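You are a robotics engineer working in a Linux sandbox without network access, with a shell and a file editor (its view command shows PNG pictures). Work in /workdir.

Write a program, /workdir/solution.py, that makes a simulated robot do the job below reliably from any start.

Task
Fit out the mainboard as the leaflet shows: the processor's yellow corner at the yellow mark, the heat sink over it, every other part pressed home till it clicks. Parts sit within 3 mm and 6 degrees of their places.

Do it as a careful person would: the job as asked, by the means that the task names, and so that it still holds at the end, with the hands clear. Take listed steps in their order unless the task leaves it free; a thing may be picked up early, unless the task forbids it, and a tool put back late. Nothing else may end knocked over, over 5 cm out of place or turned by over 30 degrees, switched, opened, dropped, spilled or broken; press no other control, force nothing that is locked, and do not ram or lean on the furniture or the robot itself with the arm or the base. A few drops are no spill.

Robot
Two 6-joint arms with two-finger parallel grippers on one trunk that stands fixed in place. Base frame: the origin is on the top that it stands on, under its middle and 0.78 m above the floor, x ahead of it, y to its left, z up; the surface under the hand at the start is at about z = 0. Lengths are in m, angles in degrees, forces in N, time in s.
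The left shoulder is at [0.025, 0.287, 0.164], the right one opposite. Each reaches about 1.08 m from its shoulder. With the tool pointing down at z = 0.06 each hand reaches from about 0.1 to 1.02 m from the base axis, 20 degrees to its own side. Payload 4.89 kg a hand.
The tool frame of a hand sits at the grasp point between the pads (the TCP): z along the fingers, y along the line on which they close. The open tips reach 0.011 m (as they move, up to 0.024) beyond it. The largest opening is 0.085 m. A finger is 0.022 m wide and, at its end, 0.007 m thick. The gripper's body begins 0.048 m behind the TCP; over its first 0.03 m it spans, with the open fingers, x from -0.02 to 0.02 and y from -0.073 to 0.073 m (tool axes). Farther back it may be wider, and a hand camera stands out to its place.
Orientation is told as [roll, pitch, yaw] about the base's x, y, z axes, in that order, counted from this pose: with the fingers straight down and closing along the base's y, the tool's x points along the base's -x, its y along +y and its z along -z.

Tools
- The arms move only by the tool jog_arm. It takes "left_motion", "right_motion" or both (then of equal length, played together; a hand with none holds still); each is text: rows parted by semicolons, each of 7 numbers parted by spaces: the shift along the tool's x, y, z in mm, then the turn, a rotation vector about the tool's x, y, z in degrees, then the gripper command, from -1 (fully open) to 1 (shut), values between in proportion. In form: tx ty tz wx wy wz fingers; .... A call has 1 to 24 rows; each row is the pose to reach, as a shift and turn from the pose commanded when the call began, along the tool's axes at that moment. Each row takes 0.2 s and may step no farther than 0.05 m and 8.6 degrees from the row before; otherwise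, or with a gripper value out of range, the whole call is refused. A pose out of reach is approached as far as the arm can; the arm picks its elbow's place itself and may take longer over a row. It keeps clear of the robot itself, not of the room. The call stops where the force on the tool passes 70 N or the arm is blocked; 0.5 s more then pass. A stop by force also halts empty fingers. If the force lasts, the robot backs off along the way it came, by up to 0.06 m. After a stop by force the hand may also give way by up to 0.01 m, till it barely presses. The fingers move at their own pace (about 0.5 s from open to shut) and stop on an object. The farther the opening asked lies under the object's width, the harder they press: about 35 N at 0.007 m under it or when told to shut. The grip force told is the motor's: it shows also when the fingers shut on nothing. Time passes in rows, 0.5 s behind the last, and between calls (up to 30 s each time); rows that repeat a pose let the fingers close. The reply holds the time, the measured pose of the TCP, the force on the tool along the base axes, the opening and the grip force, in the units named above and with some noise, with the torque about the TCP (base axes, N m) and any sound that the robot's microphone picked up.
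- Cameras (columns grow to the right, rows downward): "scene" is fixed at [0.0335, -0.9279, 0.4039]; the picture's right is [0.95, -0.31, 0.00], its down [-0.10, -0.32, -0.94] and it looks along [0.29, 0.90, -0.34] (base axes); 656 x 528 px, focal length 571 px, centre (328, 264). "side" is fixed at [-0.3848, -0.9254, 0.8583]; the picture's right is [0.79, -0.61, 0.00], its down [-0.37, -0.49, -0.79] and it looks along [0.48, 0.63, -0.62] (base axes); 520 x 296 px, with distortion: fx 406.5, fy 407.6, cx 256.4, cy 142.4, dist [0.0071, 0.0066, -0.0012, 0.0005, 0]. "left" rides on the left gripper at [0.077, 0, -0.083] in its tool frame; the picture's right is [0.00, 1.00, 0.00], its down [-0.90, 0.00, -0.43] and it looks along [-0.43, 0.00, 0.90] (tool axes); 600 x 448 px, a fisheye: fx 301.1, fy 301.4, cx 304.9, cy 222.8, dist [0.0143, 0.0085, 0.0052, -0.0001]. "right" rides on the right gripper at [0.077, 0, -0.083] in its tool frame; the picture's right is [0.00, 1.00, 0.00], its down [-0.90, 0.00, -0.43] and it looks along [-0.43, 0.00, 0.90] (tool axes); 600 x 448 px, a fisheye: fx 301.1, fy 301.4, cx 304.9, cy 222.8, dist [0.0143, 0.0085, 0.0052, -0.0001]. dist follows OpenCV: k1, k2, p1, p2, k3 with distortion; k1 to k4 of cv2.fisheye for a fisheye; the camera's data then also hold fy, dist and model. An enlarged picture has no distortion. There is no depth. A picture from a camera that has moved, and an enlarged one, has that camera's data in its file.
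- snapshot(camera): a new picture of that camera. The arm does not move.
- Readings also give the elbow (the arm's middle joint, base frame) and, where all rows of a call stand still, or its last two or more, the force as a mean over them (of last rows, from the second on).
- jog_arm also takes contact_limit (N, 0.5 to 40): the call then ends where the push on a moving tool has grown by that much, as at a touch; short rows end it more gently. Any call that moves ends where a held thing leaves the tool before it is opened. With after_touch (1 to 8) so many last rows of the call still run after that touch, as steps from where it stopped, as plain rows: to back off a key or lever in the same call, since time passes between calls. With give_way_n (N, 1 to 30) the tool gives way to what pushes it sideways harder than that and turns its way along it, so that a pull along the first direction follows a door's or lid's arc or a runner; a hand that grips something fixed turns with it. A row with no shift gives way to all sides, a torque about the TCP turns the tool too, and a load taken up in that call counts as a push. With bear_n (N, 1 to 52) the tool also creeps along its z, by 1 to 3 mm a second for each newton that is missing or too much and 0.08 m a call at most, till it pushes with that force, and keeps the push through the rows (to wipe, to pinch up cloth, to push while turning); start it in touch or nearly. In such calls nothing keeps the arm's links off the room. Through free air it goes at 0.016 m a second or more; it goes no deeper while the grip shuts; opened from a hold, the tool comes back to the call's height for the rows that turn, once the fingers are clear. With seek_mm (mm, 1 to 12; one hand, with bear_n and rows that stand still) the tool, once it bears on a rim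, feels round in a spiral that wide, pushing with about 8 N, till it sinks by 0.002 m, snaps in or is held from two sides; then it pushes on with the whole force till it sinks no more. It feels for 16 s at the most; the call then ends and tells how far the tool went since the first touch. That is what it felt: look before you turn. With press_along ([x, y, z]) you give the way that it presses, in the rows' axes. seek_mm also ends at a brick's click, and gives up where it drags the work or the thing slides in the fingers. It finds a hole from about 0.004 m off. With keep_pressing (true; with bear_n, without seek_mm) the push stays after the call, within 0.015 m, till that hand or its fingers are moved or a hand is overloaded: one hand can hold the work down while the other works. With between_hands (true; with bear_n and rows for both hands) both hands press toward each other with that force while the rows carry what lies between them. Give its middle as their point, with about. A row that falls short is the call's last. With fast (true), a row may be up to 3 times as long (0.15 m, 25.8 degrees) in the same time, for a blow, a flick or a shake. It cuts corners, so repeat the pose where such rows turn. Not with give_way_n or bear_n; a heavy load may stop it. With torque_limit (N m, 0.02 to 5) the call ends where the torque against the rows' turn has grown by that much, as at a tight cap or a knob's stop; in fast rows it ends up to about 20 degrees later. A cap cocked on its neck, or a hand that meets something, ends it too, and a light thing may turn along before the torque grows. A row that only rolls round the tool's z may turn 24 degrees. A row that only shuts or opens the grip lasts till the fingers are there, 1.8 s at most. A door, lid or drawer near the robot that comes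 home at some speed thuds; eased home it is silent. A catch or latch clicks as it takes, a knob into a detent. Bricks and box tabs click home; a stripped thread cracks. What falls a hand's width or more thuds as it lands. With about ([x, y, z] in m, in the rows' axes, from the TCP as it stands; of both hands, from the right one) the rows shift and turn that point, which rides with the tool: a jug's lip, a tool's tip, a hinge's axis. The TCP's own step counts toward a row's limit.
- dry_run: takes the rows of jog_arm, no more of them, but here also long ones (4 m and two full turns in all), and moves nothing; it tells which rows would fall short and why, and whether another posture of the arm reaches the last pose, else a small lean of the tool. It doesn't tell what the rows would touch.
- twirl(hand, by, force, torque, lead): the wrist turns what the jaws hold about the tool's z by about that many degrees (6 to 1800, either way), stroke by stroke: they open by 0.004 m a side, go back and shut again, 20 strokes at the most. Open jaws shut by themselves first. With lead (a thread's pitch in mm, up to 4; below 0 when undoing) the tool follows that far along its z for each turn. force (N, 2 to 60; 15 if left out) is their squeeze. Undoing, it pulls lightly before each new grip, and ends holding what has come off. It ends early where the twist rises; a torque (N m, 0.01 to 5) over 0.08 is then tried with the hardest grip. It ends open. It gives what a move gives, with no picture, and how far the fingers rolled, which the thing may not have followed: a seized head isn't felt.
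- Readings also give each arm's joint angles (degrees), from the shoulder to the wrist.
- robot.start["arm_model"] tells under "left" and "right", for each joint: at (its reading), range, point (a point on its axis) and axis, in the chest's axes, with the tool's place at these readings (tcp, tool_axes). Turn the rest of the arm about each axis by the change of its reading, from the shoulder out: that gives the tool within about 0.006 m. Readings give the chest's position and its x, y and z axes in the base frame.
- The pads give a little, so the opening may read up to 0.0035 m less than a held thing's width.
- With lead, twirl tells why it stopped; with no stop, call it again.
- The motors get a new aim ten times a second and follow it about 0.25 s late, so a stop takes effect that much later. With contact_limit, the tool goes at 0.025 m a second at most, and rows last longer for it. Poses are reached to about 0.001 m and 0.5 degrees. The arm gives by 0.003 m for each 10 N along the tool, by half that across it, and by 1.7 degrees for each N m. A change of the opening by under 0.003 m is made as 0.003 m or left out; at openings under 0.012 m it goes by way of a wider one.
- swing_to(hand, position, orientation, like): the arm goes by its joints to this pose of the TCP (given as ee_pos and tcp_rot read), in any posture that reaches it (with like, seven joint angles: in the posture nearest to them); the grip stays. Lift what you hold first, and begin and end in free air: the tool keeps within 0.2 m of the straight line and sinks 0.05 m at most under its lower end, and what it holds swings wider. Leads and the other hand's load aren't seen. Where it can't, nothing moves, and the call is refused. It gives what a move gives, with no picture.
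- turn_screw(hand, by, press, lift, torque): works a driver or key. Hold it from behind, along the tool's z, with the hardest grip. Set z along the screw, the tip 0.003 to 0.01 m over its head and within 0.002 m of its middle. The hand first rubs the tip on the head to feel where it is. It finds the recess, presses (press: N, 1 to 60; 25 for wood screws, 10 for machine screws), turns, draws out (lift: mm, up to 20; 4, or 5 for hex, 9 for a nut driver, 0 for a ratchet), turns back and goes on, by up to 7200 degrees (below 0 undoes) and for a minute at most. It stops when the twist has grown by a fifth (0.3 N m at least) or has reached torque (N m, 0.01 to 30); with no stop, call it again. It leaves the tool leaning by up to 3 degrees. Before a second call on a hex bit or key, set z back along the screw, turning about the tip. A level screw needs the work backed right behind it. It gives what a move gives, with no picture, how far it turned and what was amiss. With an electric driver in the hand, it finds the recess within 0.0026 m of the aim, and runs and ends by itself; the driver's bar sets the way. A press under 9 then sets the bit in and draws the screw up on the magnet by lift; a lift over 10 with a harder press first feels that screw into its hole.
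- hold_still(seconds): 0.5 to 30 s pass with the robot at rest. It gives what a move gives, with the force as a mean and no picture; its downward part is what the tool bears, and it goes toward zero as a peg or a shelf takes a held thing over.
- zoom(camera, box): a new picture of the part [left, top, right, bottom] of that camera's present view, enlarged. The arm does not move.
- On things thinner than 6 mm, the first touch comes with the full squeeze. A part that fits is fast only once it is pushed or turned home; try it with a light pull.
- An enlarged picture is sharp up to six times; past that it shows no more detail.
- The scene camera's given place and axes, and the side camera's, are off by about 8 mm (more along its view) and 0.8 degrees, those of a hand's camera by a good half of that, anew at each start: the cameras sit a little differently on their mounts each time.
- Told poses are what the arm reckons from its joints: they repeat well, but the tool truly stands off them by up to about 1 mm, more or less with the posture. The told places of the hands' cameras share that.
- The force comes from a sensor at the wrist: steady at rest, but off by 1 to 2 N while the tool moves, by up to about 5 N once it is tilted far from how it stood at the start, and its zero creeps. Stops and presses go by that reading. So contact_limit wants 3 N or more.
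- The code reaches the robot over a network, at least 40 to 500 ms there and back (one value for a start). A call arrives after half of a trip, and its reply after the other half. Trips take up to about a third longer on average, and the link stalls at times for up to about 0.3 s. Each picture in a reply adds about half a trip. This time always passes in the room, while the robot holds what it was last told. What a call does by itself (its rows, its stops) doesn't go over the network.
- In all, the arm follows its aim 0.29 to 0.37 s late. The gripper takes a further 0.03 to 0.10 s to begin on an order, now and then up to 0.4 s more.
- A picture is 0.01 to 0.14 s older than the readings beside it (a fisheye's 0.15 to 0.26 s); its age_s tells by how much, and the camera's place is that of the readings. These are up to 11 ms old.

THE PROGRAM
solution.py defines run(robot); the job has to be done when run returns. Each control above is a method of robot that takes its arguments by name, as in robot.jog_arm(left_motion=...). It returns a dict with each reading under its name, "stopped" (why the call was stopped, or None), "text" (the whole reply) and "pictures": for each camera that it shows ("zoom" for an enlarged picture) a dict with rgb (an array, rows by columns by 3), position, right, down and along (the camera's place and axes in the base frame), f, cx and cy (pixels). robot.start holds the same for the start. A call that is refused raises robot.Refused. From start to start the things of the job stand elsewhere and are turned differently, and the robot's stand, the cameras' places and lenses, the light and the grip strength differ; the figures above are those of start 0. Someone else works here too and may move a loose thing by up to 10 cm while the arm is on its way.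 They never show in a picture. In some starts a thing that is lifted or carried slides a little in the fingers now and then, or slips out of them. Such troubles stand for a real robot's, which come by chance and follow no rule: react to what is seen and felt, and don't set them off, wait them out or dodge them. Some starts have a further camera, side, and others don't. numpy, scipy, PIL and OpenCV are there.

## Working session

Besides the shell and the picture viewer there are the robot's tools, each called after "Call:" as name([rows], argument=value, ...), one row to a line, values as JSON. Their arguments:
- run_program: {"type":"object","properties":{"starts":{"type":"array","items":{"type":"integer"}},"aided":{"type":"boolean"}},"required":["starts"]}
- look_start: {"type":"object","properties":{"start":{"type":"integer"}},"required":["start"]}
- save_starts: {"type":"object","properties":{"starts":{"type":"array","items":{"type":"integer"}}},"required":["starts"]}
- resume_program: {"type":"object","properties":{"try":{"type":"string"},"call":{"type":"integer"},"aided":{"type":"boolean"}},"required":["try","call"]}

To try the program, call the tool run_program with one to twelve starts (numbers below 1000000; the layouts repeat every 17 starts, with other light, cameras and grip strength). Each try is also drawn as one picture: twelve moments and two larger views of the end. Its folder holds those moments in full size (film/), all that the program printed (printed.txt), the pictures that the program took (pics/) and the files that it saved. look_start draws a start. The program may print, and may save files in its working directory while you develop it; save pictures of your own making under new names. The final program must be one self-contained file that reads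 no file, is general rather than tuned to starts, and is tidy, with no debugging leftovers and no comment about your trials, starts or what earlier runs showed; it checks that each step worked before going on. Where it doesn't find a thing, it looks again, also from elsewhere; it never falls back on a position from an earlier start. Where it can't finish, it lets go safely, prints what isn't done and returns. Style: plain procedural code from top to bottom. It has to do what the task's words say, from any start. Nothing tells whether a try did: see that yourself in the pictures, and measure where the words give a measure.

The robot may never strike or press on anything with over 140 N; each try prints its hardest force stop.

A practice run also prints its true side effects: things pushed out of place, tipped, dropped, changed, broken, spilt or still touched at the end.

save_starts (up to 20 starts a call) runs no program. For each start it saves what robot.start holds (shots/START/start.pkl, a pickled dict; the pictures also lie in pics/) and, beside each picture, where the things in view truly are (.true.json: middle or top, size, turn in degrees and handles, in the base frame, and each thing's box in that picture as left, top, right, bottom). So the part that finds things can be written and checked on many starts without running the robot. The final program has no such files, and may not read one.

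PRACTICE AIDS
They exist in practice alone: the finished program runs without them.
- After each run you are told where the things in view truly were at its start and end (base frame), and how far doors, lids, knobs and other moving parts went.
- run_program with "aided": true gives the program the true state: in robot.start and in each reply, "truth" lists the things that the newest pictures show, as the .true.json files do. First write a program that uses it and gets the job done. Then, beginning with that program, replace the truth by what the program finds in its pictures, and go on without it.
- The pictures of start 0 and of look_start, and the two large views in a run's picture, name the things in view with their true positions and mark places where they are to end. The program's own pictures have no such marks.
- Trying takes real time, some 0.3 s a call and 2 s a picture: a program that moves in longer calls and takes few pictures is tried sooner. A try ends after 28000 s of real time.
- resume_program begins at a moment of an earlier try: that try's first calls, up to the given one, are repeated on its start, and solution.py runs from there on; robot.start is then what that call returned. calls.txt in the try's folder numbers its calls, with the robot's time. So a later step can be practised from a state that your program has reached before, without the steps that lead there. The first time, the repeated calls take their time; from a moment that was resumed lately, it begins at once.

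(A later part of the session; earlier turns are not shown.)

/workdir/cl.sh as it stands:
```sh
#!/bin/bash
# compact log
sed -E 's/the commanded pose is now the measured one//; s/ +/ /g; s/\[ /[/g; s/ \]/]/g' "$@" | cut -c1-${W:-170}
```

Call:
run_program(starts=[110,111,112,113,114,115,116,117,118,119], aided=true)

```text
start 110: the program ran to its end; ended at 1708 s after 1113 calls; force stops 0; side effects: none; picture: runs/039_start110/film.png
truly, at the start (base frame, m): processor middle [0.23, -0.222, 0.017], turned -90.0 degrees; round heat sink middle [0.431, -0.238, 0.018], turned -92.0 degrees; chipset heat sink middle [0.211, -0.394, 0.016], turned -73.0 degrees; regulator heat sink middle [0.298, -0.207, 0.015], turned -151.0 degrees; regulator heat sink middle [0.323, -0.344, 0.015], turned -7.0 degrees; coin cell middle [0.23, -0.28, 0.017], turned -90.0 degrees; beeper middle [0.234, -0.153, 0.007], turned 114.0 degrees; red memory stick middle [0.224, 0.287, 0.026], turned -115.0 degrees; red memory stick middle [0.213, 0.262, 0.026], turned -115.0 degrees; red memory stick middle [0.201, 0.238, 0.026], turned -115.0 degrees; red memory stick middle [0.19, 0.213, 0.026], turned -115.0 degrees; push pin middle [0.039, -0.207, 0.007], turned -52.0 degrees; push pin middle [0.325, -0.459, 0.007], turned 166.0 degrees; push pin middle [0.407, -0.457, 0.007], turned -143.0 degrees; push pin middle [0.481, -0.367, 0.007], turned 100.0 degrees; processor fan middle [0.548, -0.356, 0.008], turned -172.0 degrees
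truly, at the end (base frame, m): processor middle [0.345, 0.0, 0.019], turned -90.0 degrees; round heat sink middle [0.345, 0.0, 0.039], turned -90.0 degrees; chipset heat sink middle [0.23, -0.08, 0.023], turned 90.0 degrees; regulator heat sink middle [0.41, 0.026, 0.026], turned -90.0 degrees; regulator heat sink middle [0.41, -0.026, 0.026], turned -90.0 degrees; coin cell middle [0.216, -0.026, 0.019], turned -4.0 degrees; beeper middle [0.254, -0.046, 0.022], turned -143.0 degrees; red memory stick middle [0.34, -0.088, 0.032], turned -90.0 degrees; red memory stick middle [0.34, -0.066, 0.032], turned -90.0 degrees; red memory stick middle [0.34, 0.088, 0.032], turned -90.0 degrees; red memory stick middle [0.34, 0.065, 0.032], turned -90.0 degrees; push pin middle [0.385, 0.04, 0.032], turned 90.0 degrees; push pin middle [0.305, -0.04, 0.032], turned -43.0 degrees; push pin middle [0.305, 0.04, 0.032], turned -8.0 degrees; push pin middle [0.385, -0.04, 0.032], turned 61.0 degrees; processor fan middle [0.345, 0.0, 0.059], turned -90.0 degrees
All parts are fitted.

start 111: the program ran to its end; ended at 1850 s after 1174 calls; force stops 0; side effects: none; picture: runs/039_start111/film.png
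truly, at the start (base frame, m): processor middle [0.28, -0.243, 0.017], turned -87.0 degrees; round heat sink middle [0.485, -0.233, 0.018], turned -1.0 degrees; chipset heat sink middle [0.297, -0.359, 0.017], turned 173.0 degrees; regulator heat sink middle [0.376, -0.148, 0.013], turned 177.0 degrees; regulator heat sink middle [0.38, -0.255, 0.02], turned 0.0 degrees; coin cell middle [0.284, -0.301, 0.017], turned -87.0 degrees; beeper middle [0.471, -0.347, 0.007], turned 146.0 degrees; red memory stick middle [0.231, 0.252, 0.026], turned -83.0 degrees; red memory stick middle [0.234, 0.226, 0.026], turned -83.0 degrees; red memory stick middle [0.237, 0.199, 0.026], turned -83.0 degrees; red memory stick middle [0.241, 0.172, 0.026], turned -83.0 degrees; push pin middle [0.577, -0.406, 0.007], turned 132.0 degrees; push pin middle [0.189, -0.116, 0.007], turned -61.0 degrees; push pin middle [0.254, -0.203, 0.01], turned 94.0 degrees; push pin middle [0.123, -0.259, 0.007], turned 146.0 degrees; processor fan middle [0.699, -0.243, 0.008], turned 107.0 degrees
truly, at the end (base frame, m): processor middle [0.396, 0.0, 0.019], turned -90.0 degrees; round heat sink middle [0.396, 0.0, 0.039], turned 90.0 degrees; chipset heat sink middle [0.28, -0.08, 0.023], turned -90.0 degrees; regulator heat sink middle [0.46, -0.026, 0.026], turned 90.0 degrees; regulator heat sink middle [0.46, 0.026, 0.026], turned 90.0 degrees; coin cell middle [0.266, -0.026, 0.019], turned 3.0 degrees; beeper middle [0.304, -0.046, 0.022], turned 139.0 degrees; red memory stick middle [0.39, -0.065, 0.032], turned -90.0 degrees; red memory stick middle [0.39, 0.088, 0.032], turned -90.0 degrees; red memory stick middle [0.39, 0.066, 0.032], turned -90.0 degrees; red memory stick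 middle [0.39, -0.088, 0.032], turned -90.0 degrees; push pin middle [0.435, -0.04, 0.032], turned 80.0 degrees; push pin middle [0.355, -0.04, 0.032], turned -93.0 degrees; push pin middle [0.435, 0.04, 0.032], turned 74.0 degrees; push pin middle [0.355, 0.04, 0.032], turned 135.0 degrees; processor fan middle [0.396, 0.0, 0.059], turned 180.0 degrees
All parts are fitted.

start 112: the program ran to its end; ended at 1176 s after 852 calls; force stops 0; side effects: none; picture: runs/039_start112/film.png
truly, at the start (base frame, m): processor middle [0.272, -0.211, 0.017], turned -90.0 degrees; round heat sink middle [0.478, -0.197, 0.018], turned -93.0 degrees; chipset heat sink middle [0.248, -0.363, 0.017], turned 73.0 degrees; regulator heat sink middle [0.323, -0.238, 0.02], turned -90.0 degrees; regulator heat sink middle [0.247, -0.445, 0.007], turned -99.0 degrees; coin cell middle [0.272, -0.269, 0.017], turned -90.0 degrees; beeper middle [0.33, -0.197, 0.015], turned -159.0 degrees; red memory stick middle [0.257, 0.256, 0.026], turned -90.0 degrees; red memory stick middle [0.256, 0.229, 0.026], turned -90.0 degrees; red memory stick middle [0.256, 0.202, 0.026], turned -90.0 degrees; red memory stick middle [0.256, 0.175, 0.026], turned -90.0 degrees; push pin middle [0.52, -0.071, 0.007], turned -109.0 degrees; push pin middle [0.104, -0.125, 0.007], turned 149.0 degrees; push pin middle [0.509, -0.021, 0.007], turned 170.0 degrees; push pin middle [0.579, -0.365, 0.007], turned -64.0 degrees; processor fan middle [0.471, -0.333, 0.008], turned -44.0 degrees
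truly, at the end (base frame, m): processor middle [0.396, 0.0, 0.019], turned -90.0 degrees; round heat sink middle [0.478, -0.197, 0.018], turned -93.0 degrees; chipset heat sink middle [0.28, -0.08, 0.023], turned 90.0 degrees; regulator heat sink middle [0.46, 0.026, 0.026], turned -90.0 degrees; regulator heat sink middle [0.46, -0.026, 0.026], turned -90.0 degrees; coin cell middle [0.266, -0.026, 0.019], turned -84.0 degrees; beeper middle [0.304, -0.046, 0.022], turned -11.0 degrees; red memory stick middle [0.39, -0.088, 0.032], turned -90.0 degrees; red memory stick middle [0.256, 0.175, 0.026], turned -90.0 degrees; red memory stick middle [0.384, 0.062, 0.025], turned 92.0 degrees; red memory stick middle [0.39, -0.066, 0.032], turned -90.0 degrees; push pin middle [0.52, -0.071, 0.007], turned -109.0 degrees; push pin middle [0.104, -0.125, 0.007], turned 149.0 degrees; push pin middle [0.509, -0.021, 0.007], turned 170.0 degrees; push pin middle [0.579, -0.365, 0.007], turned -64.0 degrees; processor fan middle [0.471, -0.333, 0.008], turned -44.0 degrees
Not done: memory stick, memory stick, round heat sink, push pin, push pin, push pin, push pin, fan, yellow card, blue card

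start 113: the program ran to its end; ended at 1296 s after 958 calls; force stops 0; side effects: none; picture: runs/039_start113/film.png
truly, at the start (base frame, m): processor middle [0.28, -0.245, 0.017], turned -106.0 degrees; round heat sink middle [0.485, -0.243, 0.018], turned -109.0 degrees; chipset heat sink middle [0.269, -0.392, 0.017], turned -75.0 degrees; regulator heat sink middle [0.321, -0.286, 0.02], turned -106.0 degrees; regulator heat sink middle [0.335, -0.456, 0.011], turned 129.0 degrees; coin cell middle [0.264, -0.301, 0.017], turned -106.0 degrees; beeper middle [0.402, -0.196, 0.007], turned -122.0 degrees; red memory stick middle [0.31, 0.286, 0.026], turned -90.0 degrees; red memory stick middle [0.31, 0.259, 0.026], turned -90.0 degrees; red memory stick middle [0.31, 0.232, 0.026], turned -90.0 degrees; red memory stick middle [0.311, 0.206, 0.026], turned -90.0 degrees; push pin middle [0.193, -0.128, 0.007], turned 139.0 degrees; push pin middle [0.67, -0.239, 0.007], turned 76.0 degrees; push pin middle [0.494, -0.395, 0.007], turned -10.0 degrees; push pin middle [0.316, -0.332, 0.015], turned -91.0 degrees; processor fan middle [0.471, -0.475, 0.008], turned -101.0 degrees
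truly, at the end (base frame, m): processor middle [0.395, 0.0, 0.019], turned -90.0 degrees; round heat sink middle [0.396, -0.001, 0.039], turned -90.0 degrees; chipset heat sink middle [0.28, -0.08, 0.023], turned -90.0 degrees; regulator heat sink middle [0.46, 0.026, 0.026], turned -90.0 degrees; regulator heat sink middle [0.46, -0.026, 0.026], turned -90.0 degrees; coin cell middle [0.266, -0.026, 0.019], turned -89.0 degrees; beeper middle [0.304, -0.046, 0.022], turned 124.0 degrees; red memory stick middle [0.39, -0.066, 0.032], turned -90.0 degrees; red memory stick middle [0.39, -0.088, 0.032], turned -90.0 degrees; red memory stick middle [0.39, 0.088, 0.032], turned -90.0 degrees; red memory stick middle [0.39, 0.065, 0.032], turned -90.0 degrees; push pin middle [0.435, -0.04, 0.032], turned 48.0 degrees; push pin middle [0.355, 0.04, 0.032], turned 31.0 degrees; push pin middle [0.435, 0.04, 0.032], turned 75.0 degrees; push pin middle [0.355, -0.04, 0.032], turned -61.0 degrees; processor fan middle [0.396, -0.001, 0.059], turned 0.0 degrees
All parts are fitted.

start 114: the program ran to its end; ended at 1601 s after 1068 calls; force stops 0; side effects: none; picture: runs/039_start114/film.png
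truly, at the start (base frame, m): processor middle [0.23, -0.222, 0.017], turned -90.0 degrees; round heat sink middle [0.434, -0.216, 0.018], turned 90.0 degrees; chipset heat sink middle [0.389, -0.464, 0.009], turned -78.0 degrees; regulator heat sink middle [0.292, -0.203, 0.015], turned -120.0 degrees; regulator heat sink middle [0.374, -0.3, 0.011], turned 152.0 degrees; coin cell middle [0.23, -0.28, 0.017], turned -90.0 degrees; beeper middle [0.316, -0.304, 0.015], turned -106.0 degrees; red memory stick middle [0.184, 0.302, 0.026], turned -88.0 degrees; red memory stick middle [0.185, 0.275, 0.026], turned -88.0 degrees; red memory stick middle [0.186, 0.248, 0.026], turned -88.0 degrees; red memory stick middle [0.186, 0.221, 0.026], turned -88.0 degrees; push pin middle [0.379, -0.357, 0.007], turned -85.0 degrees; push pin middle [0.111, 0.005, 0.007], turned -171.0 degrees; push pin middle [0.158, -0.14, 0.007], turned -76.0 degrees; push pin middle [0.322, -0.243, 0.015], turned -60.0 degrees; processor fan middle [0.545, -0.336, 0.008], turned -140.0 degrees
truly, at the end (base frame, m): processor middle [0.345, 0.0, 0.019], turned -90.0 degrees; round heat sink middle [0.345, 0.0, 0.039], turned 90.0 degrees; chipset heat sink middle [0.23, -0.08, 0.023], turned -90.0 degrees; regulator heat sink middle [0.41, -0.026, 0.026], turned -90.0 degrees; regulator heat sink middle [0.41, 0.026, 0.026], turned 90.0 degrees; coin cell middle [0.216, -0.026, 0.019], turned 0.0 degrees; beeper middle [0.254, -0.046, 0.022], turned 110.0 degrees; red memory stick middle [0.34, 0.088, 0.032], turned -90.0 degrees; red memory stick middle [0.34, 0.066, 0.032], turned -90.0 degrees; red memory stick middle [0.34, -0.088, 0.032], turned -90.0 degrees; red memory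 stick middle [0.34, -0.066, 0.032], turned -90.0 degrees; push pin middle [0.385, 0.04, 0.032], turned -35.0 degrees; push pin middle [0.385, -0.04, 0.032], turned 74.0 degrees; push pin middle [0.305, -0.04, 0.032], turned -4.0 degrees; push pin middle [0.305, 0.04, 0.032], turned 2.0 degrees; processor fan middle [0.345, 0.0, 0.059], turned -90.0 degrees
All parts are fitted.

start 115: the program ran to its end; ended at 1613 s after 1060 calls; force stops 0; side effects: none; picture: runs/039_start115/film.png
truly, at the start (base frame, m): processor middle [0.28, -0.272, 0.017], turned -90.0 degrees; round heat sink middle [0.485, -0.295, 0.018], turned -90.0 degrees; chipset heat sink middle [0.132, -0.272, 0.009], turned -67.0 degrees; regulator heat sink middle [0.409, -0.253, 0.013], turned -95.0 degrees; regulator heat sink middle [0.335, -0.406, 0.015], turned 84.0 degrees; coin cell middle [0.28, -0.33, 0.017], turned -90.0 degrees; beeper middle [0.486, -0.501, 0.007], turned 143.0 degrees; red memory stick middle [0.249, 0.262, 0.026], turned -100.0 degrees; red memory stick middle [0.244, 0.236, 0.026], turned -100.0 degrees; red memory stick middle [0.24, 0.209, 0.026], turned -100.0 degrees; red memory stick middle [0.235, 0.182, 0.026], turned -100.0 degrees; push pin middle [0.492, -0.437, 0.007], turned 101.0 degrees; push pin middle [0.251, -0.234, 0.007], turned -92.0 degrees; push pin middle [0.694, -0.347, 0.007], turned 26.0 degrees; push pin middle [0.159, -0.333, 0.007], turned 157.0 degrees; processor fan middle [0.574, -0.355, 0.008], turned 1.0 degrees
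truly, at the end (base frame, m): processor middle [0.395, -0.05, 0.019], turned -90.0 degrees; round heat sink middle [0.396, -0.05, 0.039], turned -90.0 degrees; chipset heat sink middle [0.28, -0.13, 0.023], turned -90.0 degrees; regulator heat sink middle [0.46, -0.076, 0.026], turned -90.0 degrees; regulator heat sink middle [0.46, -0.024, 0.026], turned -90.0 degrees; coin cell middle [0.266, -0.076, 0.019], turned -4.0 degrees; beeper middle [0.304, -0.096, 0.022], turned 27.0 degrees; red memory stick middle [0.39, -0.115, 0.032], turned -90.0 degrees; red memory stick middle [0.39, 0.038, 0.032], turned -90.0 degrees; red memory stick middle [0.39, 0.016, 0.032], turned -90.0 degrees; red memory stick middle [0.39, -0.138, 0.032], turned -90.0 degrees; push pin middle [0.435, -0.01, 0.032], turned -32.0 degrees; push pin middle [0.355, -0.09, 0.032], turned 128.0 degrees; push pin middle [0.435, -0.09, 0.032], turned 69.0 degrees; push pin middle [0.355, -0.01, 0.032], turned -167.0 degrees; processor fan middle [0.396, -0.05, 0.059], turned 0.0 degrees
All parts are fitted.

start 116: the program ran to its end; ended at 1478 s after 1159 calls; force stops 0; side effects: none; picture: runs/039_start116/film.png
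truly, at the start (base frame, m): processor middle [0.28, -0.222, 0.017], turned -90.0 degrees; round heat sink middle [0.49, -0.24, 0.018], turned -73.0 degrees; chipset heat sink middle [0.147, -0.216, 0.009], turned 48.0 degrees; regulator heat sink middle [0.388, -0.164, 0.007], turned -142.0 degrees; regulator heat sink middle [0.321, -0.34, 0.015], turned -179.0 degrees; coin cell middle [0.28, -0.28, 0.017], turned -90.0 degrees; beeper middle [0.243, -0.423, 0.007], turned -148.0 degrees; red memory stick middle [0.308, 0.266, 0.026], turned -87.0 degrees; red memory stick middle [0.309, 0.239, 0.026], turned -87.0 degrees; red memory stick middle [0.31, 0.212, 0.026], turned -87.0 degrees; red memory stick middle [0.311, 0.185, 0.026], turned -87.0 degrees; push pin middle [0.179, -0.011, 0.007], turned -115.0 degrees; push pin middle [0.169, -0.329, 0.007], turned -83.0 degrees; push pin middle [0.186, -0.083, 0.007], turned -82.0 degrees; push pin middle [0.289, -0.162, 0.007], turned -157.0 degrees; processor fan middle [0.446, -0.421, 0.008], turned -173.0 degrees
truly, at the end (base frame, m): processor middle [0.395, 0.0, 0.019], turned -90.0 degrees; round heat sink middle [0.395, 0.0, 0.039], turned -90.0 degrees; chipset heat sink middle [0.28, -0.08, 0.023], turned 90.0 degrees; regulator heat sink middle [0.46, -0.026, 0.026], turned -90.0 degrees; regulator heat sink middle [0.46, 0.026, 0.026], turned -90.0 degrees; coin cell middle [0.266, -0.026, 0.019], turned -97.0 degrees; beeper middle [0.304, -0.046, 0.022], turned 123.0 degrees; red memory stick middle [0.39, -0.066, 0.032], turned -90.0 degrees; red memory stick middle [0.39, -0.088, 0.032], turned -90.0 degrees; red memory stick middle [0.39, 0.088, 0.032], turned -90.0 degrees; red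 memory stick middle [0.39, 0.065, 0.032], turned -90.0 degrees; push pin middle [0.355, -0.04, 0.032], turned 86.0 degrees; push pin middle [0.435, -0.04, 0.032], turned 38.0 degrees; push pin middle [0.355, 0.04, 0.032], turned -71.0 degrees; push pin middle [0.435, 0.04, 0.032], turned -105.0 degrees; processor fan middle [0.395, 0.0, 0.059], turned -90.0 degrees
All parts are fitted.

start 117: the program ran to its end; ended at 1188 s after 900 calls; force stops 0; side effects: none; picture: runs/039_start117/film.png
truly, at the start (base frame, m): processor middle [0.28, -0.222, 0.017], turned -90.0 degrees; round heat sink middle [0.561, -0.25, 0.018], turned -87.0 degrees; chipset heat sink middle [0.21, -0.405, 0.009], turned -2.0 degrees; regulator heat sink middle [0.331, -0.25, 0.02], turned -90.0 degrees; regulator heat sink middle [0.329, -0.426, 0.007], turned 44.0 degrees; coin cell middle [0.28, -0.28, 0.017], turned -90.0 degrees; beeper middle [0.452, -0.471, 0.007], turned -114.0 degrees; red memory stick middle [0.275, 0.272, 0.026], turned -82.0 degrees; red memory stick middle [0.279, 0.245, 0.026], turned -82.0 degrees; red memory stick middle [0.283, 0.218, 0.026], turned -82.0 degrees; red memory stick middle [0.286, 0.192, 0.026], turned -82.0 degrees; push pin middle [0.171, -0.244, 0.007], turned 34.0 degrees; push pin middle [0.434, -0.355, 0.007], turned -169.0 degrees; push pin middle [0.345, -0.167, 0.007], turned 95.0 degrees; push pin middle [0.452, -0.142, 0.014], turned -85.0 degrees; processor fan middle [0.568, -0.385, 0.008], turned -143.0 degrees
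truly, at the end (base frame, m): processor middle [0.395, 0.0, 0.019], turned -90.0 degrees; round heat sink middle [0.561, -0.25, 0.018], turned -87.0 degrees; chipset heat sink middle [0.28, -0.08, 0.023], turned 90.0 degrees; regulator heat sink middle [0.46, -0.026, 0.026], turned -90.0 degrees; regulator heat sink middle [0.46, 0.026, 0.026], turned -90.0 degrees; coin cell middle [0.266, -0.026, 0.019], turned -82.0 degrees; beeper middle [0.304, -0.046, 0.022], turned 23.0 degrees; red memory stick middle [0.3, 0.199, 0.026], turned -83.0 degrees; red memory stick middle [0.39, -0.088, 0.032], turned -90.0 degrees; red memory stick middle [0.39, -0.065, 0.032], turned -90.0 degrees; red memory stick middle [0.287, 0.191, 0.026], turned -82.0 degrees; push pin middle [0.171, -0.244, 0.007], turned 34.0 degrees; push pin middle [0.434, -0.355, 0.007], turned -169.0 degrees; push pin middle [0.345, -0.167, 0.007], turned 95.0 degrees; push pin middle [0.452, -0.142, 0.014], turned -85.0 degrees; processor fan middle [0.568, -0.385, 0.008], turned -143.0 degrees
Not done: memory stick, memory stick, round heat sink, push pin, push pin, push pin, push pin, fan, yellow card, blue card

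start 118: the program ran to its end; ended at 1914 s after 1168 calls; force stops 0; side effects: none; picture: runs/039_start118/film.png
truly, at the start (base frame, m): processor middle [0.28, -0.222, 0.017], turned -90.0 degrees; round heat sink middle [0.563, -0.316, 0.018], turned 81.0 degrees; chipset heat sink middle [0.296, -0.365, 0.017], turned -172.0 degrees; regulator heat sink middle [0.356, -0.317, 0.015], turned 50.0 degrees; regulator heat sink middle [0.392, -0.411, 0.011], turned 59.0 degrees; coin cell middle [0.28, -0.28, 0.017], turned -90.0 degrees; beeper middle [0.191, -0.359, 0.007], turned 68.0 degrees; red memory stick middle [0.295, 0.281, 0.026], turned -96.0 degrees; red memory stick middle [0.292, 0.254, 0.026], turned -96.0 degrees; red memory stick middle [0.289, 0.227, 0.026], turned -96.0 degrees; red memory stick middle [0.286, 0.2, 0.026], turned -96.0 degrees; push pin middle [0.404, -0.368, 0.015], turned 56.0 degrees; push pin middle [0.127, -0.174, 0.007], turned 107.0 degrees; push pin middle [0.322, -0.155, 0.007], turned 75.0 degrees; push pin middle [0.393, -0.478, 0.007], turned 62.0 degrees; processor fan middle [0.655, -0.423, 0.008], turned 169.0 degrees
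truly, at the end (base frame, m): processor middle [0.395, 0.0, 0.019], turned -90.0 degrees; round heat sink middle [0.396, 0.0, 0.039], turned 90.0 degrees; chipset heat sink middle [0.28, -0.08, 0.023], turned -90.0 degrees; regulator heat sink middle [0.46, -0.026, 0.026], turned 90.0 degrees; regulator heat sink middle [0.46, 0.026, 0.026], turned 90.0 degrees; coin cell middle [0.266, -0.026, 0.019], turned -5.0 degrees; beeper middle [0.304, -0.046, 0.022], turned 118.0 degrees; red memory stick middle [0.39, -0.066, 0.032], turned -90.0 degrees; red memory stick middle [0.39, -0.088, 0.032], turned -90.0 degrees; red memory stick middle [0.39, 0.065, 0.032], turned -90.0 degrees; red memory stick middle [0.39, 0.088, 0.032], turned -90.0 degrees; push pin middle [0.355, -0.04, 0.032], turned 0.0 degrees; push pin middle [0.435, -0.04, 0.032], turned 141.0 degrees; push pin middle [0.355, 0.04, 0.032], turned 139.0 degrees; push pin middle [0.435, 0.04, 0.032], turned -154.0 degrees; processor fan middle [0.396, 0.0, 0.059], turned -180.0 degrees
All parts are fitted.

start 119: the program ran to its end; ended at 1469 s after 1059 calls; force stops 0; side effects: none; picture: runs/039_start119/film.png
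truly, at the start (base frame, m): processor middle [0.288, -0.214, 0.017], turned -89.0 degrees; round heat sink middle [0.526, -0.253, 0.018], turned -93.0 degrees; chipset heat sink middle [0.309, -0.4, 0.013], turned -123.0 degrees; regulator heat sink middle [0.339, -0.17, 0.012], turned 10.0 degrees; regulator heat sink middle [0.335, -0.263, 0.015], turned 88.0 degrees; coin cell middle [0.289, -0.272, 0.017], turned -89.0 degrees; beeper middle [0.634, -0.313, 0.007], turned 167.0 degrees; red memory stick middle [0.233, 0.27, 0.026], turned -76.0 degrees; red memory stick middle [0.24, 0.244, 0.026], turned -76.0 degrees; red memory stick middle [0.246, 0.218, 0.026], turned -76.0 degrees; red memory stick middle [0.253, 0.192, 0.026], turned -76.0 degrees; push pin middle [0.372, -0.452, 0.007], turned -112.0 degrees; push pin middle [0.21, -0.436, 0.007], turned -57.0 degrees; push pin middle [0.509, -0.155, 0.007], turned -125.0 degrees; push pin middle [0.449, -0.173, 0.007], turned 117.0 degrees; processor fan middle [0.49, -0.385, 0.008], turned 95.0 degrees
truly, at the end (base frame, m): processor middle [0.395, 0.0, 0.019], turned -90.0 degrees; round heat sink middle [0.395, 0.0, 0.039], turned -90.0 degrees; chipset heat sink middle [0.28, -0.08, 0.023], turned -90.0 degrees; regulator heat sink middle [0.46, -0.026, 0.026], turned 90.0 degrees; regulator heat sink middle [0.46, 0.026, 0.026], turned -90.0 degrees; coin cell middle [0.266, -0.026, 0.019], turned -5.0 degrees; beeper middle [0.304, -0.046, 0.022], turned -48.0 degrees; red memory stick middle [0.39, 0.066, 0.032], turned -90.0 degrees; red memory stick middle [0.39, -0.088, 0.032], turned -90.0 degrees; red memory stick middle [0.39, 0.088, 0.032], turned -90.0 degrees; red memory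 stick middle [0.39, -0.065, 0.032], turned -90.0 degrees; push pin middle [0.355, 0.04, 0.032], turned -5.0 degrees; push pin middle [0.355, -0.04, 0.032], turned -134.0 degrees; push pin middle [0.435, 0.04, 0.032], turned 20.0 degrees; push pin middle [0.435, -0.04, 0.032], turned 155.0 degrees; processor fan middle [0.395, 0.0, 0.059], turned -180.0 degrees
All parts are fitted.
```

```bash
cd /workdir; for s in 112 117; do echo "#### $s"; awk '/DONE memory/{n++} n>=2' runs/039_start$s/log.txt | W=190 ./cl.sh | head -70; done
```

```text
#### 112
[674] note DONE memory stick
[680] 088_close_stick3 2 [1.68, 1.68, 1.68] at [257.1 201.9 26.] up [-0. 0. 1.] x [1. -0.01 0.] TRUE- [-1.1 0.1 -0.] tilt 0
[680] == PLAN memory stick 3 left (1, 0, 0) cost 0.89 to board [-5. 66. 14. 0. 0. 0.] cpu 113
[685] 089_pre_stick3 moved [0.4 0.2 0.1 -0. 0.1 0.] score 0.72 TRUE- [-1.5 -0.1 -0.1] tilt 0
[689] down [256.9 202.2 53.4] F [-0.5 0.2 0.6] w 15.2 
[690] shut [256.9 202.2 53.6] F [-1. 0. 0.6] w 5.2 
[692] lifted [257.4 202.2 79.1] F [-0.6 0.3 -0.8] w 5.2 
[692] note load 1.2
[695] !! jog left stopped in row 9 (left hand): the held thing left the tool; [] [390. 65. 82.] []
[695] lost [390.1 65.4 81.9] F [0. -0.1 1.] w 0.0 stopped in row 9 (left hand): the held thing left the tool; 
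[695] TEXT: left joints allow a turn about the tool's z of: [200.0, -140.0] | stopped in row 9 (left hand): the held thing left the tool; 
[695] note put failed stopped in row 9 (left hand): the held thing left the tool; 
[695] note TROUBLE memory stick 3 stopped in row 9 (left hand): the held thing left the tool; 
[695] note searching memory stick 3 0
[709] 095_close_stick3 4 [1.12, 1.12, 1.12] at [377.8 60.8 27.] up [-0. -0.72 -0.7] x [1. 0.02 -0.03] TRUE- [-0.8 0.2 -2.] tilt 128
[724] 096_close_stick3 2 [1.01, 0.98, 0.97] at [378. 60.5 24.6] up [0.03 -0.76 -0.64] x [1. 0.04 0.01] TRUE- [-1. 0.5 0.4] tilt 128
[724] note no move memory stick 3
[742] 097_close_stick4 2 [1.64, 1.64, 1.64] at [257.2 228.9 26.] up [-0. 0. 1.] x [1. -0.01 0.] TRUE- [-1.2 0.1 -0.] tilt 0
[742] == PLAN memory stick 4 NONE cpu 130
[748] 098_close_stick4 2 [1.62, 1.62, 1.62] at [257.3 229.2 26.] up [-0. 0. 1.] x [1. -0.01 0.] TRUE- [-1.3 -0.2 -0.] tilt 0
[748] == PLAN memory stick 4 left (1, 0, 0) cost 1.08 to board [-5. 66. 14. 0. 0. 0.] cpu 131
[752] 099_pre_stick4 moved [0.4 -0.2 0. 0. 0.1 0.1] score 0.73 TRUE- [-1.7 -0.1 -0.1] tilt 0
[756] down [257.1 229.5 58.] F [-0.4 0.7 1.] w 19.6 
[758] shut [257.1 229.4 58.] F [-0.4 0.5 1.] w 5.2 
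[760] lifted [257.4 229.6 83.4] F [-0.1 0.6 -0.2] w 5.2 
[760] note load 0.1
[764] 101_seat_board moved [0. 0.1 0. 0. 0. -0.] score 0.61
[764] note slid [-0. 0. 0. -0. -0.2 0.1] 0.72 302
[764] 102_hand_stick4 moved [-0.2 0. -0.2 0. 0.2 -0.1] score 0.58 TRUE- [-1.4 -0. -0.4] tilt 0 before TRUE- [-1.6 0. -0.6] tilt 0
[767] note put failed something in the way
[768] 103_seat_board moved [0. 0. 0. 0. 0. 0.] score 0.60
[788] note slid [0.7 -0.6 0.1 0.3 -0.2 0.3] 0.53 302
[788] 104_hand_stick4 moved [-0.6 -0.7 -0.1 -0.3 -0.2 -0.3] score 0.52 TRUE- [-0.2 -0.1 0.4] tilt 0 before TRUE- [-0.8 -0.8 0.2] tilt 0
[798] note put failed something in the way
[798] note setting down rack [256.68 173.94 8.19]
[800] 105_seat_rack moved [0.1 0.5 0.1 0. -0. 0.] score 0.38
[800] note slid [-0.8 0.2 -0.4 0.1 0.6 -0.2] 0.55 302
[800] 106_hand_stick4 moved [0.5 0.3 0.3 -0.1 0.7 0.] score 0.46 TRUE- [-1.5 0.1 0.3] tilt 0 before TRUE- [-1. 0.4 0.6] tilt 0
[804] touch [256.7 174.6 58.] F [-0.5 1. 1.5] w 5.2 touch [0.6 0. -0.1 0.1 0.1 -0.3]
[805] open [256.7 174.6 58.] F [-0.3 0.5 0.6] w 14.9 
[807] note TROUBLE memory stick 4 something in the way
[812] 107_close_stick4 2 [1.64, 1.64, 1.64] at [257.4 174.8 26.1] up [-0. -0. 1.] x [1. -0.01 0.] TRUE- [-1.4 0.2 -0.1] tilt 0
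[812] == PLAN memory stick 4 left (1, 0, 1) cost 1.08 to board [-5. 66. 14. 0. 0. 0.] cpu 143
[822] 108_pre_stick4 moved [-0.1 0.1 -0. -0. -0.2 0.1] score 0.72 TRUE- [-1.3 0.1 -0.1] tilt 0
[826] down [257.2 175.1 58.7] F [-0.7 0.8 0.5] w 18.8 
[827] shut [257.2 175.1 58.8] F [-0.1 0.6 1.1] w 5.2 
[829] lifted [257. 174.8 83.1] F [-0.1 0.4 -0.6] w 5.2 
[829] note load 1.2
[834] 110_seat_board moved [-0.6 0.4 0. -0. -0. -0.] score 0.62
[834] note slid [0.1 -0. -0.1 -0. 0. 0.] 0.67 296
[834] 111_hand_stick4 moved [0.1 0. 0.2 -0. -0.3 0.] score 0.59 TRUE- [-0.9 -0.6 -0.6] tilt 0 before TRUE- [-0.9 -0.5 -0.4] tilt 0
[837] note put failed something in the way
[838] 112_seat_board moved [0.1 -0.1 -0.1 0. -0. 0.] score 0.64
[853] note slid [-0.7 -0. 0.8 1.2 -1.3 -0.2] 0.51 296
[853] 113_hand_stick4 moved [-1.1 0.4 -0.9 1.3 1.3 0.2] score 0.52 TRUE- [-0.6 -1. 0.9] tilt 1 before TRUE- [-1.7 -0.6 0.] tilt 1
[862] note put failed something in the way
[862] note setting down rack [256.76 174.4 8.26]
[865] 114_seat_rack moved [0.2 0. 0. -0. -0. 0.] score 0.44
[865] note slid [0.4 -0. -0.2 -0. -0.8 0.2] 0.7 296
[865] 115_hand_stick4 moved [0.1 -0. 0.2 -0. 0.7 -0.3] score 0.61 TRUE- [-0.4 -1. 0.2] tilt 2 before TRUE- [-0.4 -1. 0.4] tilt 2
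[869] touch [257. 175. 66.1] F [0.2 0.3 1.2] w 5.2 touch [0.2 0.3 6.8 0. -0.1 0.1]
[871] press [257.5 175.6 65.7] F [0.8 -0.8 8.9] w 5.2 
[871] light [257.5 175.6 65.7] F [0.8 -0.8 8.9] w 5.2 [0.3 0.7 6.4 -0.2 0.3 0.3]
[873] press [256.3 175.2 58.4] F [-0.1 0.9 0.7] w 5.2 stopped in row 5 (left hand): it sank and bears again, or is held from two sides; 
[873] sought [256.3 175.2 58.4] F [-0.1 0.9 0.7] w 5.2 stopped in row 5 (left hand): it sank and bears again, or is held from two sides; [1.4 1.3 -0.9 0.9 -2.3 -0.4]
[873] TEXT: left joints allow a turn about the tool's z of: [20.0, -320.0] | the left tool went since the first touch: [-0.0009, -0.0004, -0.0072] | stopped in row 5 (left hand): it sank and
[875] open [256.4 175.2 58.4] F [0. 0.5 0.8] w 14.9 
[876] note TROUBLE memory stick 4 something in the way
[881] 116_close_stick3 2 [1.19, 1.13, 1.09] at [378. 61.1 23.3] up [0.02 -0.79 -0.62] x [1. 0.03 0.] TRUE- [-1. 0.9 1.7] tilt 128
[881] note no move memory stick 3
#### 117
[986] note DONE memory stick
[995] 144_close_stick1 2 [1.09, 1.02, 0.95] at [300.8 199.4 25.7] up [0.01 -0.07 1.] x [0.99 0.13 -0.] TRUE- [-0.8 -0.4 0.3] tilt 4
[995] note no move; put off memory stick 1
[1005] 145_close_stick2 2 [1.23, 1.23, 1.23] at [287.2 190.8 26.1] up [-0. -0. 1.] x [0.99 0.16 0.] TRUE- [-0.2 0.2 -0.1] tilt 3
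[1005] note no move; put off memory stick 2
[1015] 146_close_stick1 2 [0.97, 0.97, 0.95] at [300.8 199.3 26.2] up [0.01 -0.06 1.] x [0.99 0.13 0.] TRUE- [-0.8 -0.3 -0.2] tilt 4
[1015] note no move memory stick 1
[1026] 147_close_stick2 2 [1.23, 1.23, 1.22] at [287.1 190.8 26.1] up [-0. -0. 1.] x [0.99 0.15 0.] TRUE- [-0.1 0.2 -0.1] tilt 3
[1026] == PLAN memory stick 2 NONE cpu 213
[1034] 148_close_stick1 2 [1.04, 1.03, 1.03] at [300.5 199.4 25.4] up [0.02 -0.06 1.] x [0.99 0.13 -0.01] TRUE- [-0.5 -0.4 0.6] tilt 4
[1034] note no move memory stick 1
[1045] 149_close_stick2 2 [1.27, 1.27, 1.27] at [287. 190.7 26.1] up [-0. -0. 1.] x [0.99 0.15 0.] TRUE- [0. 0.3 -0.1] tilt 3
[1045] == PLAN memory stick 2 NONE cpu 221
[1052] 150_close_stick2 2 [1.37, 1.37, 1.37] at [287.3 190.7 26.1] up [-0. -0. 1.] x [0.99 0.15 0.] TRUE- [-0.3 0.3 -0.1] tilt 3
[1052] note no move memory stick 2
[1060] 151_close_stick1 2 [1.01, 1.0, 1.0] at [300.5 198.9 24.4] up [0.02 -0.07 1.] x [0.99 0.13 -0.01] TRUE- [-0.5 0.1 1.6] tilt 4
[1060] == PLAN memory stick 1 NONE cpu 230
[1071] 152_close_stick2 2 [1.12, 1.12, 1.12] at [287.3 191.1 26.1] up [-0. -0. 1.] x [0.99 0.14 0.] TRUE- [-0.3 -0.1 -0.1] tilt 3
[1071] note no move memory stick 2
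[1080] 153_close_stick1 2 [1.08, 1.06, 1.04] at [300.8 199.5 26.2] up [0.01 -0.06 1.] x [0.99 0.13 -0.] TRUE- [-0.8 -0.5 -0.2] tilt 4
[1080] == PLAN memory stick 1 NONE cpu 239
[1090] 154_close_stick1 2 [1.03, 1.02, 1.02] at [300.8 199.5 26.2] up [0. -0.06 1.] x [0.99 0.13 0.01] TRUE- [-0.8 -0.5 -0.2] tilt 4
[1090] note no move memory stick 1
[1102] 155_close_stick2 2 [1.45, 1.45, 1.45] at [287.8 190. 26.1] up [-0. -0. 1.] x [0.99 0.15 0.] TRUE- [-0.8 1. -0.1] tilt 3
[1102] == PLAN memory stick 2 NONE cpu 248
[1110] 156_close_stick1 2 [1.01, 1.0, 0.99] at [299.8 198.7 24.5] up [0.01 -0.07 1.] x [0.99 0.13 -0.] TRUE- [0.2 0.3 1.5] tilt 4
[1110] note no move memory stick 1
[1121] 157_close_stick2 2 [1.52, 1.52, 1.52] at [287.6 190.1 26.1] up [-0. -0. 1.] x [0.99 0.14 0.] TRUE- [-0.6 0.9 -0.1] tilt 3
[1121] == PLAN memory stick 2 NONE cpu 257
[1128] 158_close_stick2 2 [1.52, 1.52, 1.52] at [287.6 190. 26.1] up [-0. -0. 1.] x [0.99 0.15 0.] TRUE- [-0.6 1. -0.1] tilt 3
[1128] note no move memory stick 2
[1135] 159_close_stick1 2 [0.96, 0.96, 0.96] at [300.4 199.3 25.9] up [0.02 -0.06 1.] x [0.99 0.12 -0.01] TRUE- [-0.4 -0.3 0.1] tilt 4
[1135] == PLAN memory stick 1 NONE cpu 266
[1149] 160_close_stick2 2 [1.54, 1.54, 1.54] at [287.6 189.8 26.1] up [-0. -0. 1.] x [0.99 0.14 0.] TRUE- [-0.6 1.2 -0.1] tilt 3
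[1149] note no move memory stick 2
[1156] 161_close_stick1 2 [1.02, 0.98, 0.98] at [300.6 199.5 25.6] up [0.01 -0.07 1.] x [0.99 0.13 -0.] TRUE- [-0.6 -0.5 0.4] tilt 4
[1156] == PLAN memory stick 1 NONE cpu 276
[1168] 162_close_stick1 2 [1.01, 1.0, 0.99] at [300.9 199.5 25.8] up [0.01 -0.06 1.] x [0.99 0.13 -0.] TRUE- [-0.9 -0.5 0.2] tilt 4
[1168] note no move memory stick 1
[1182] 163_close_stick2 2 [1.48, 1.47, 1.46] at [287.6 190.4 26.1] up [-0. -0. 1.] x [0.99 0.14 0.] TRUE- [-0.6 0.6 -0.1] tilt 3
[1182] == PLAN memory stick 2 NONE cpu 286
```

```bash
cd /workdir && wc -l src/*.py
```

```text
   129 src/a_geom.py
   130 src/b_fit.py
   253 src/c_arm.py
   158 src/d_things.py
   143 src/e_move.py
   107 src/f_look.py
   306 src/g_plan.py
   117 src/h_calib.py
   377 src/h_find.py
   438 src/i_handle.py
   344 src/j_job.py
  2502 total
```

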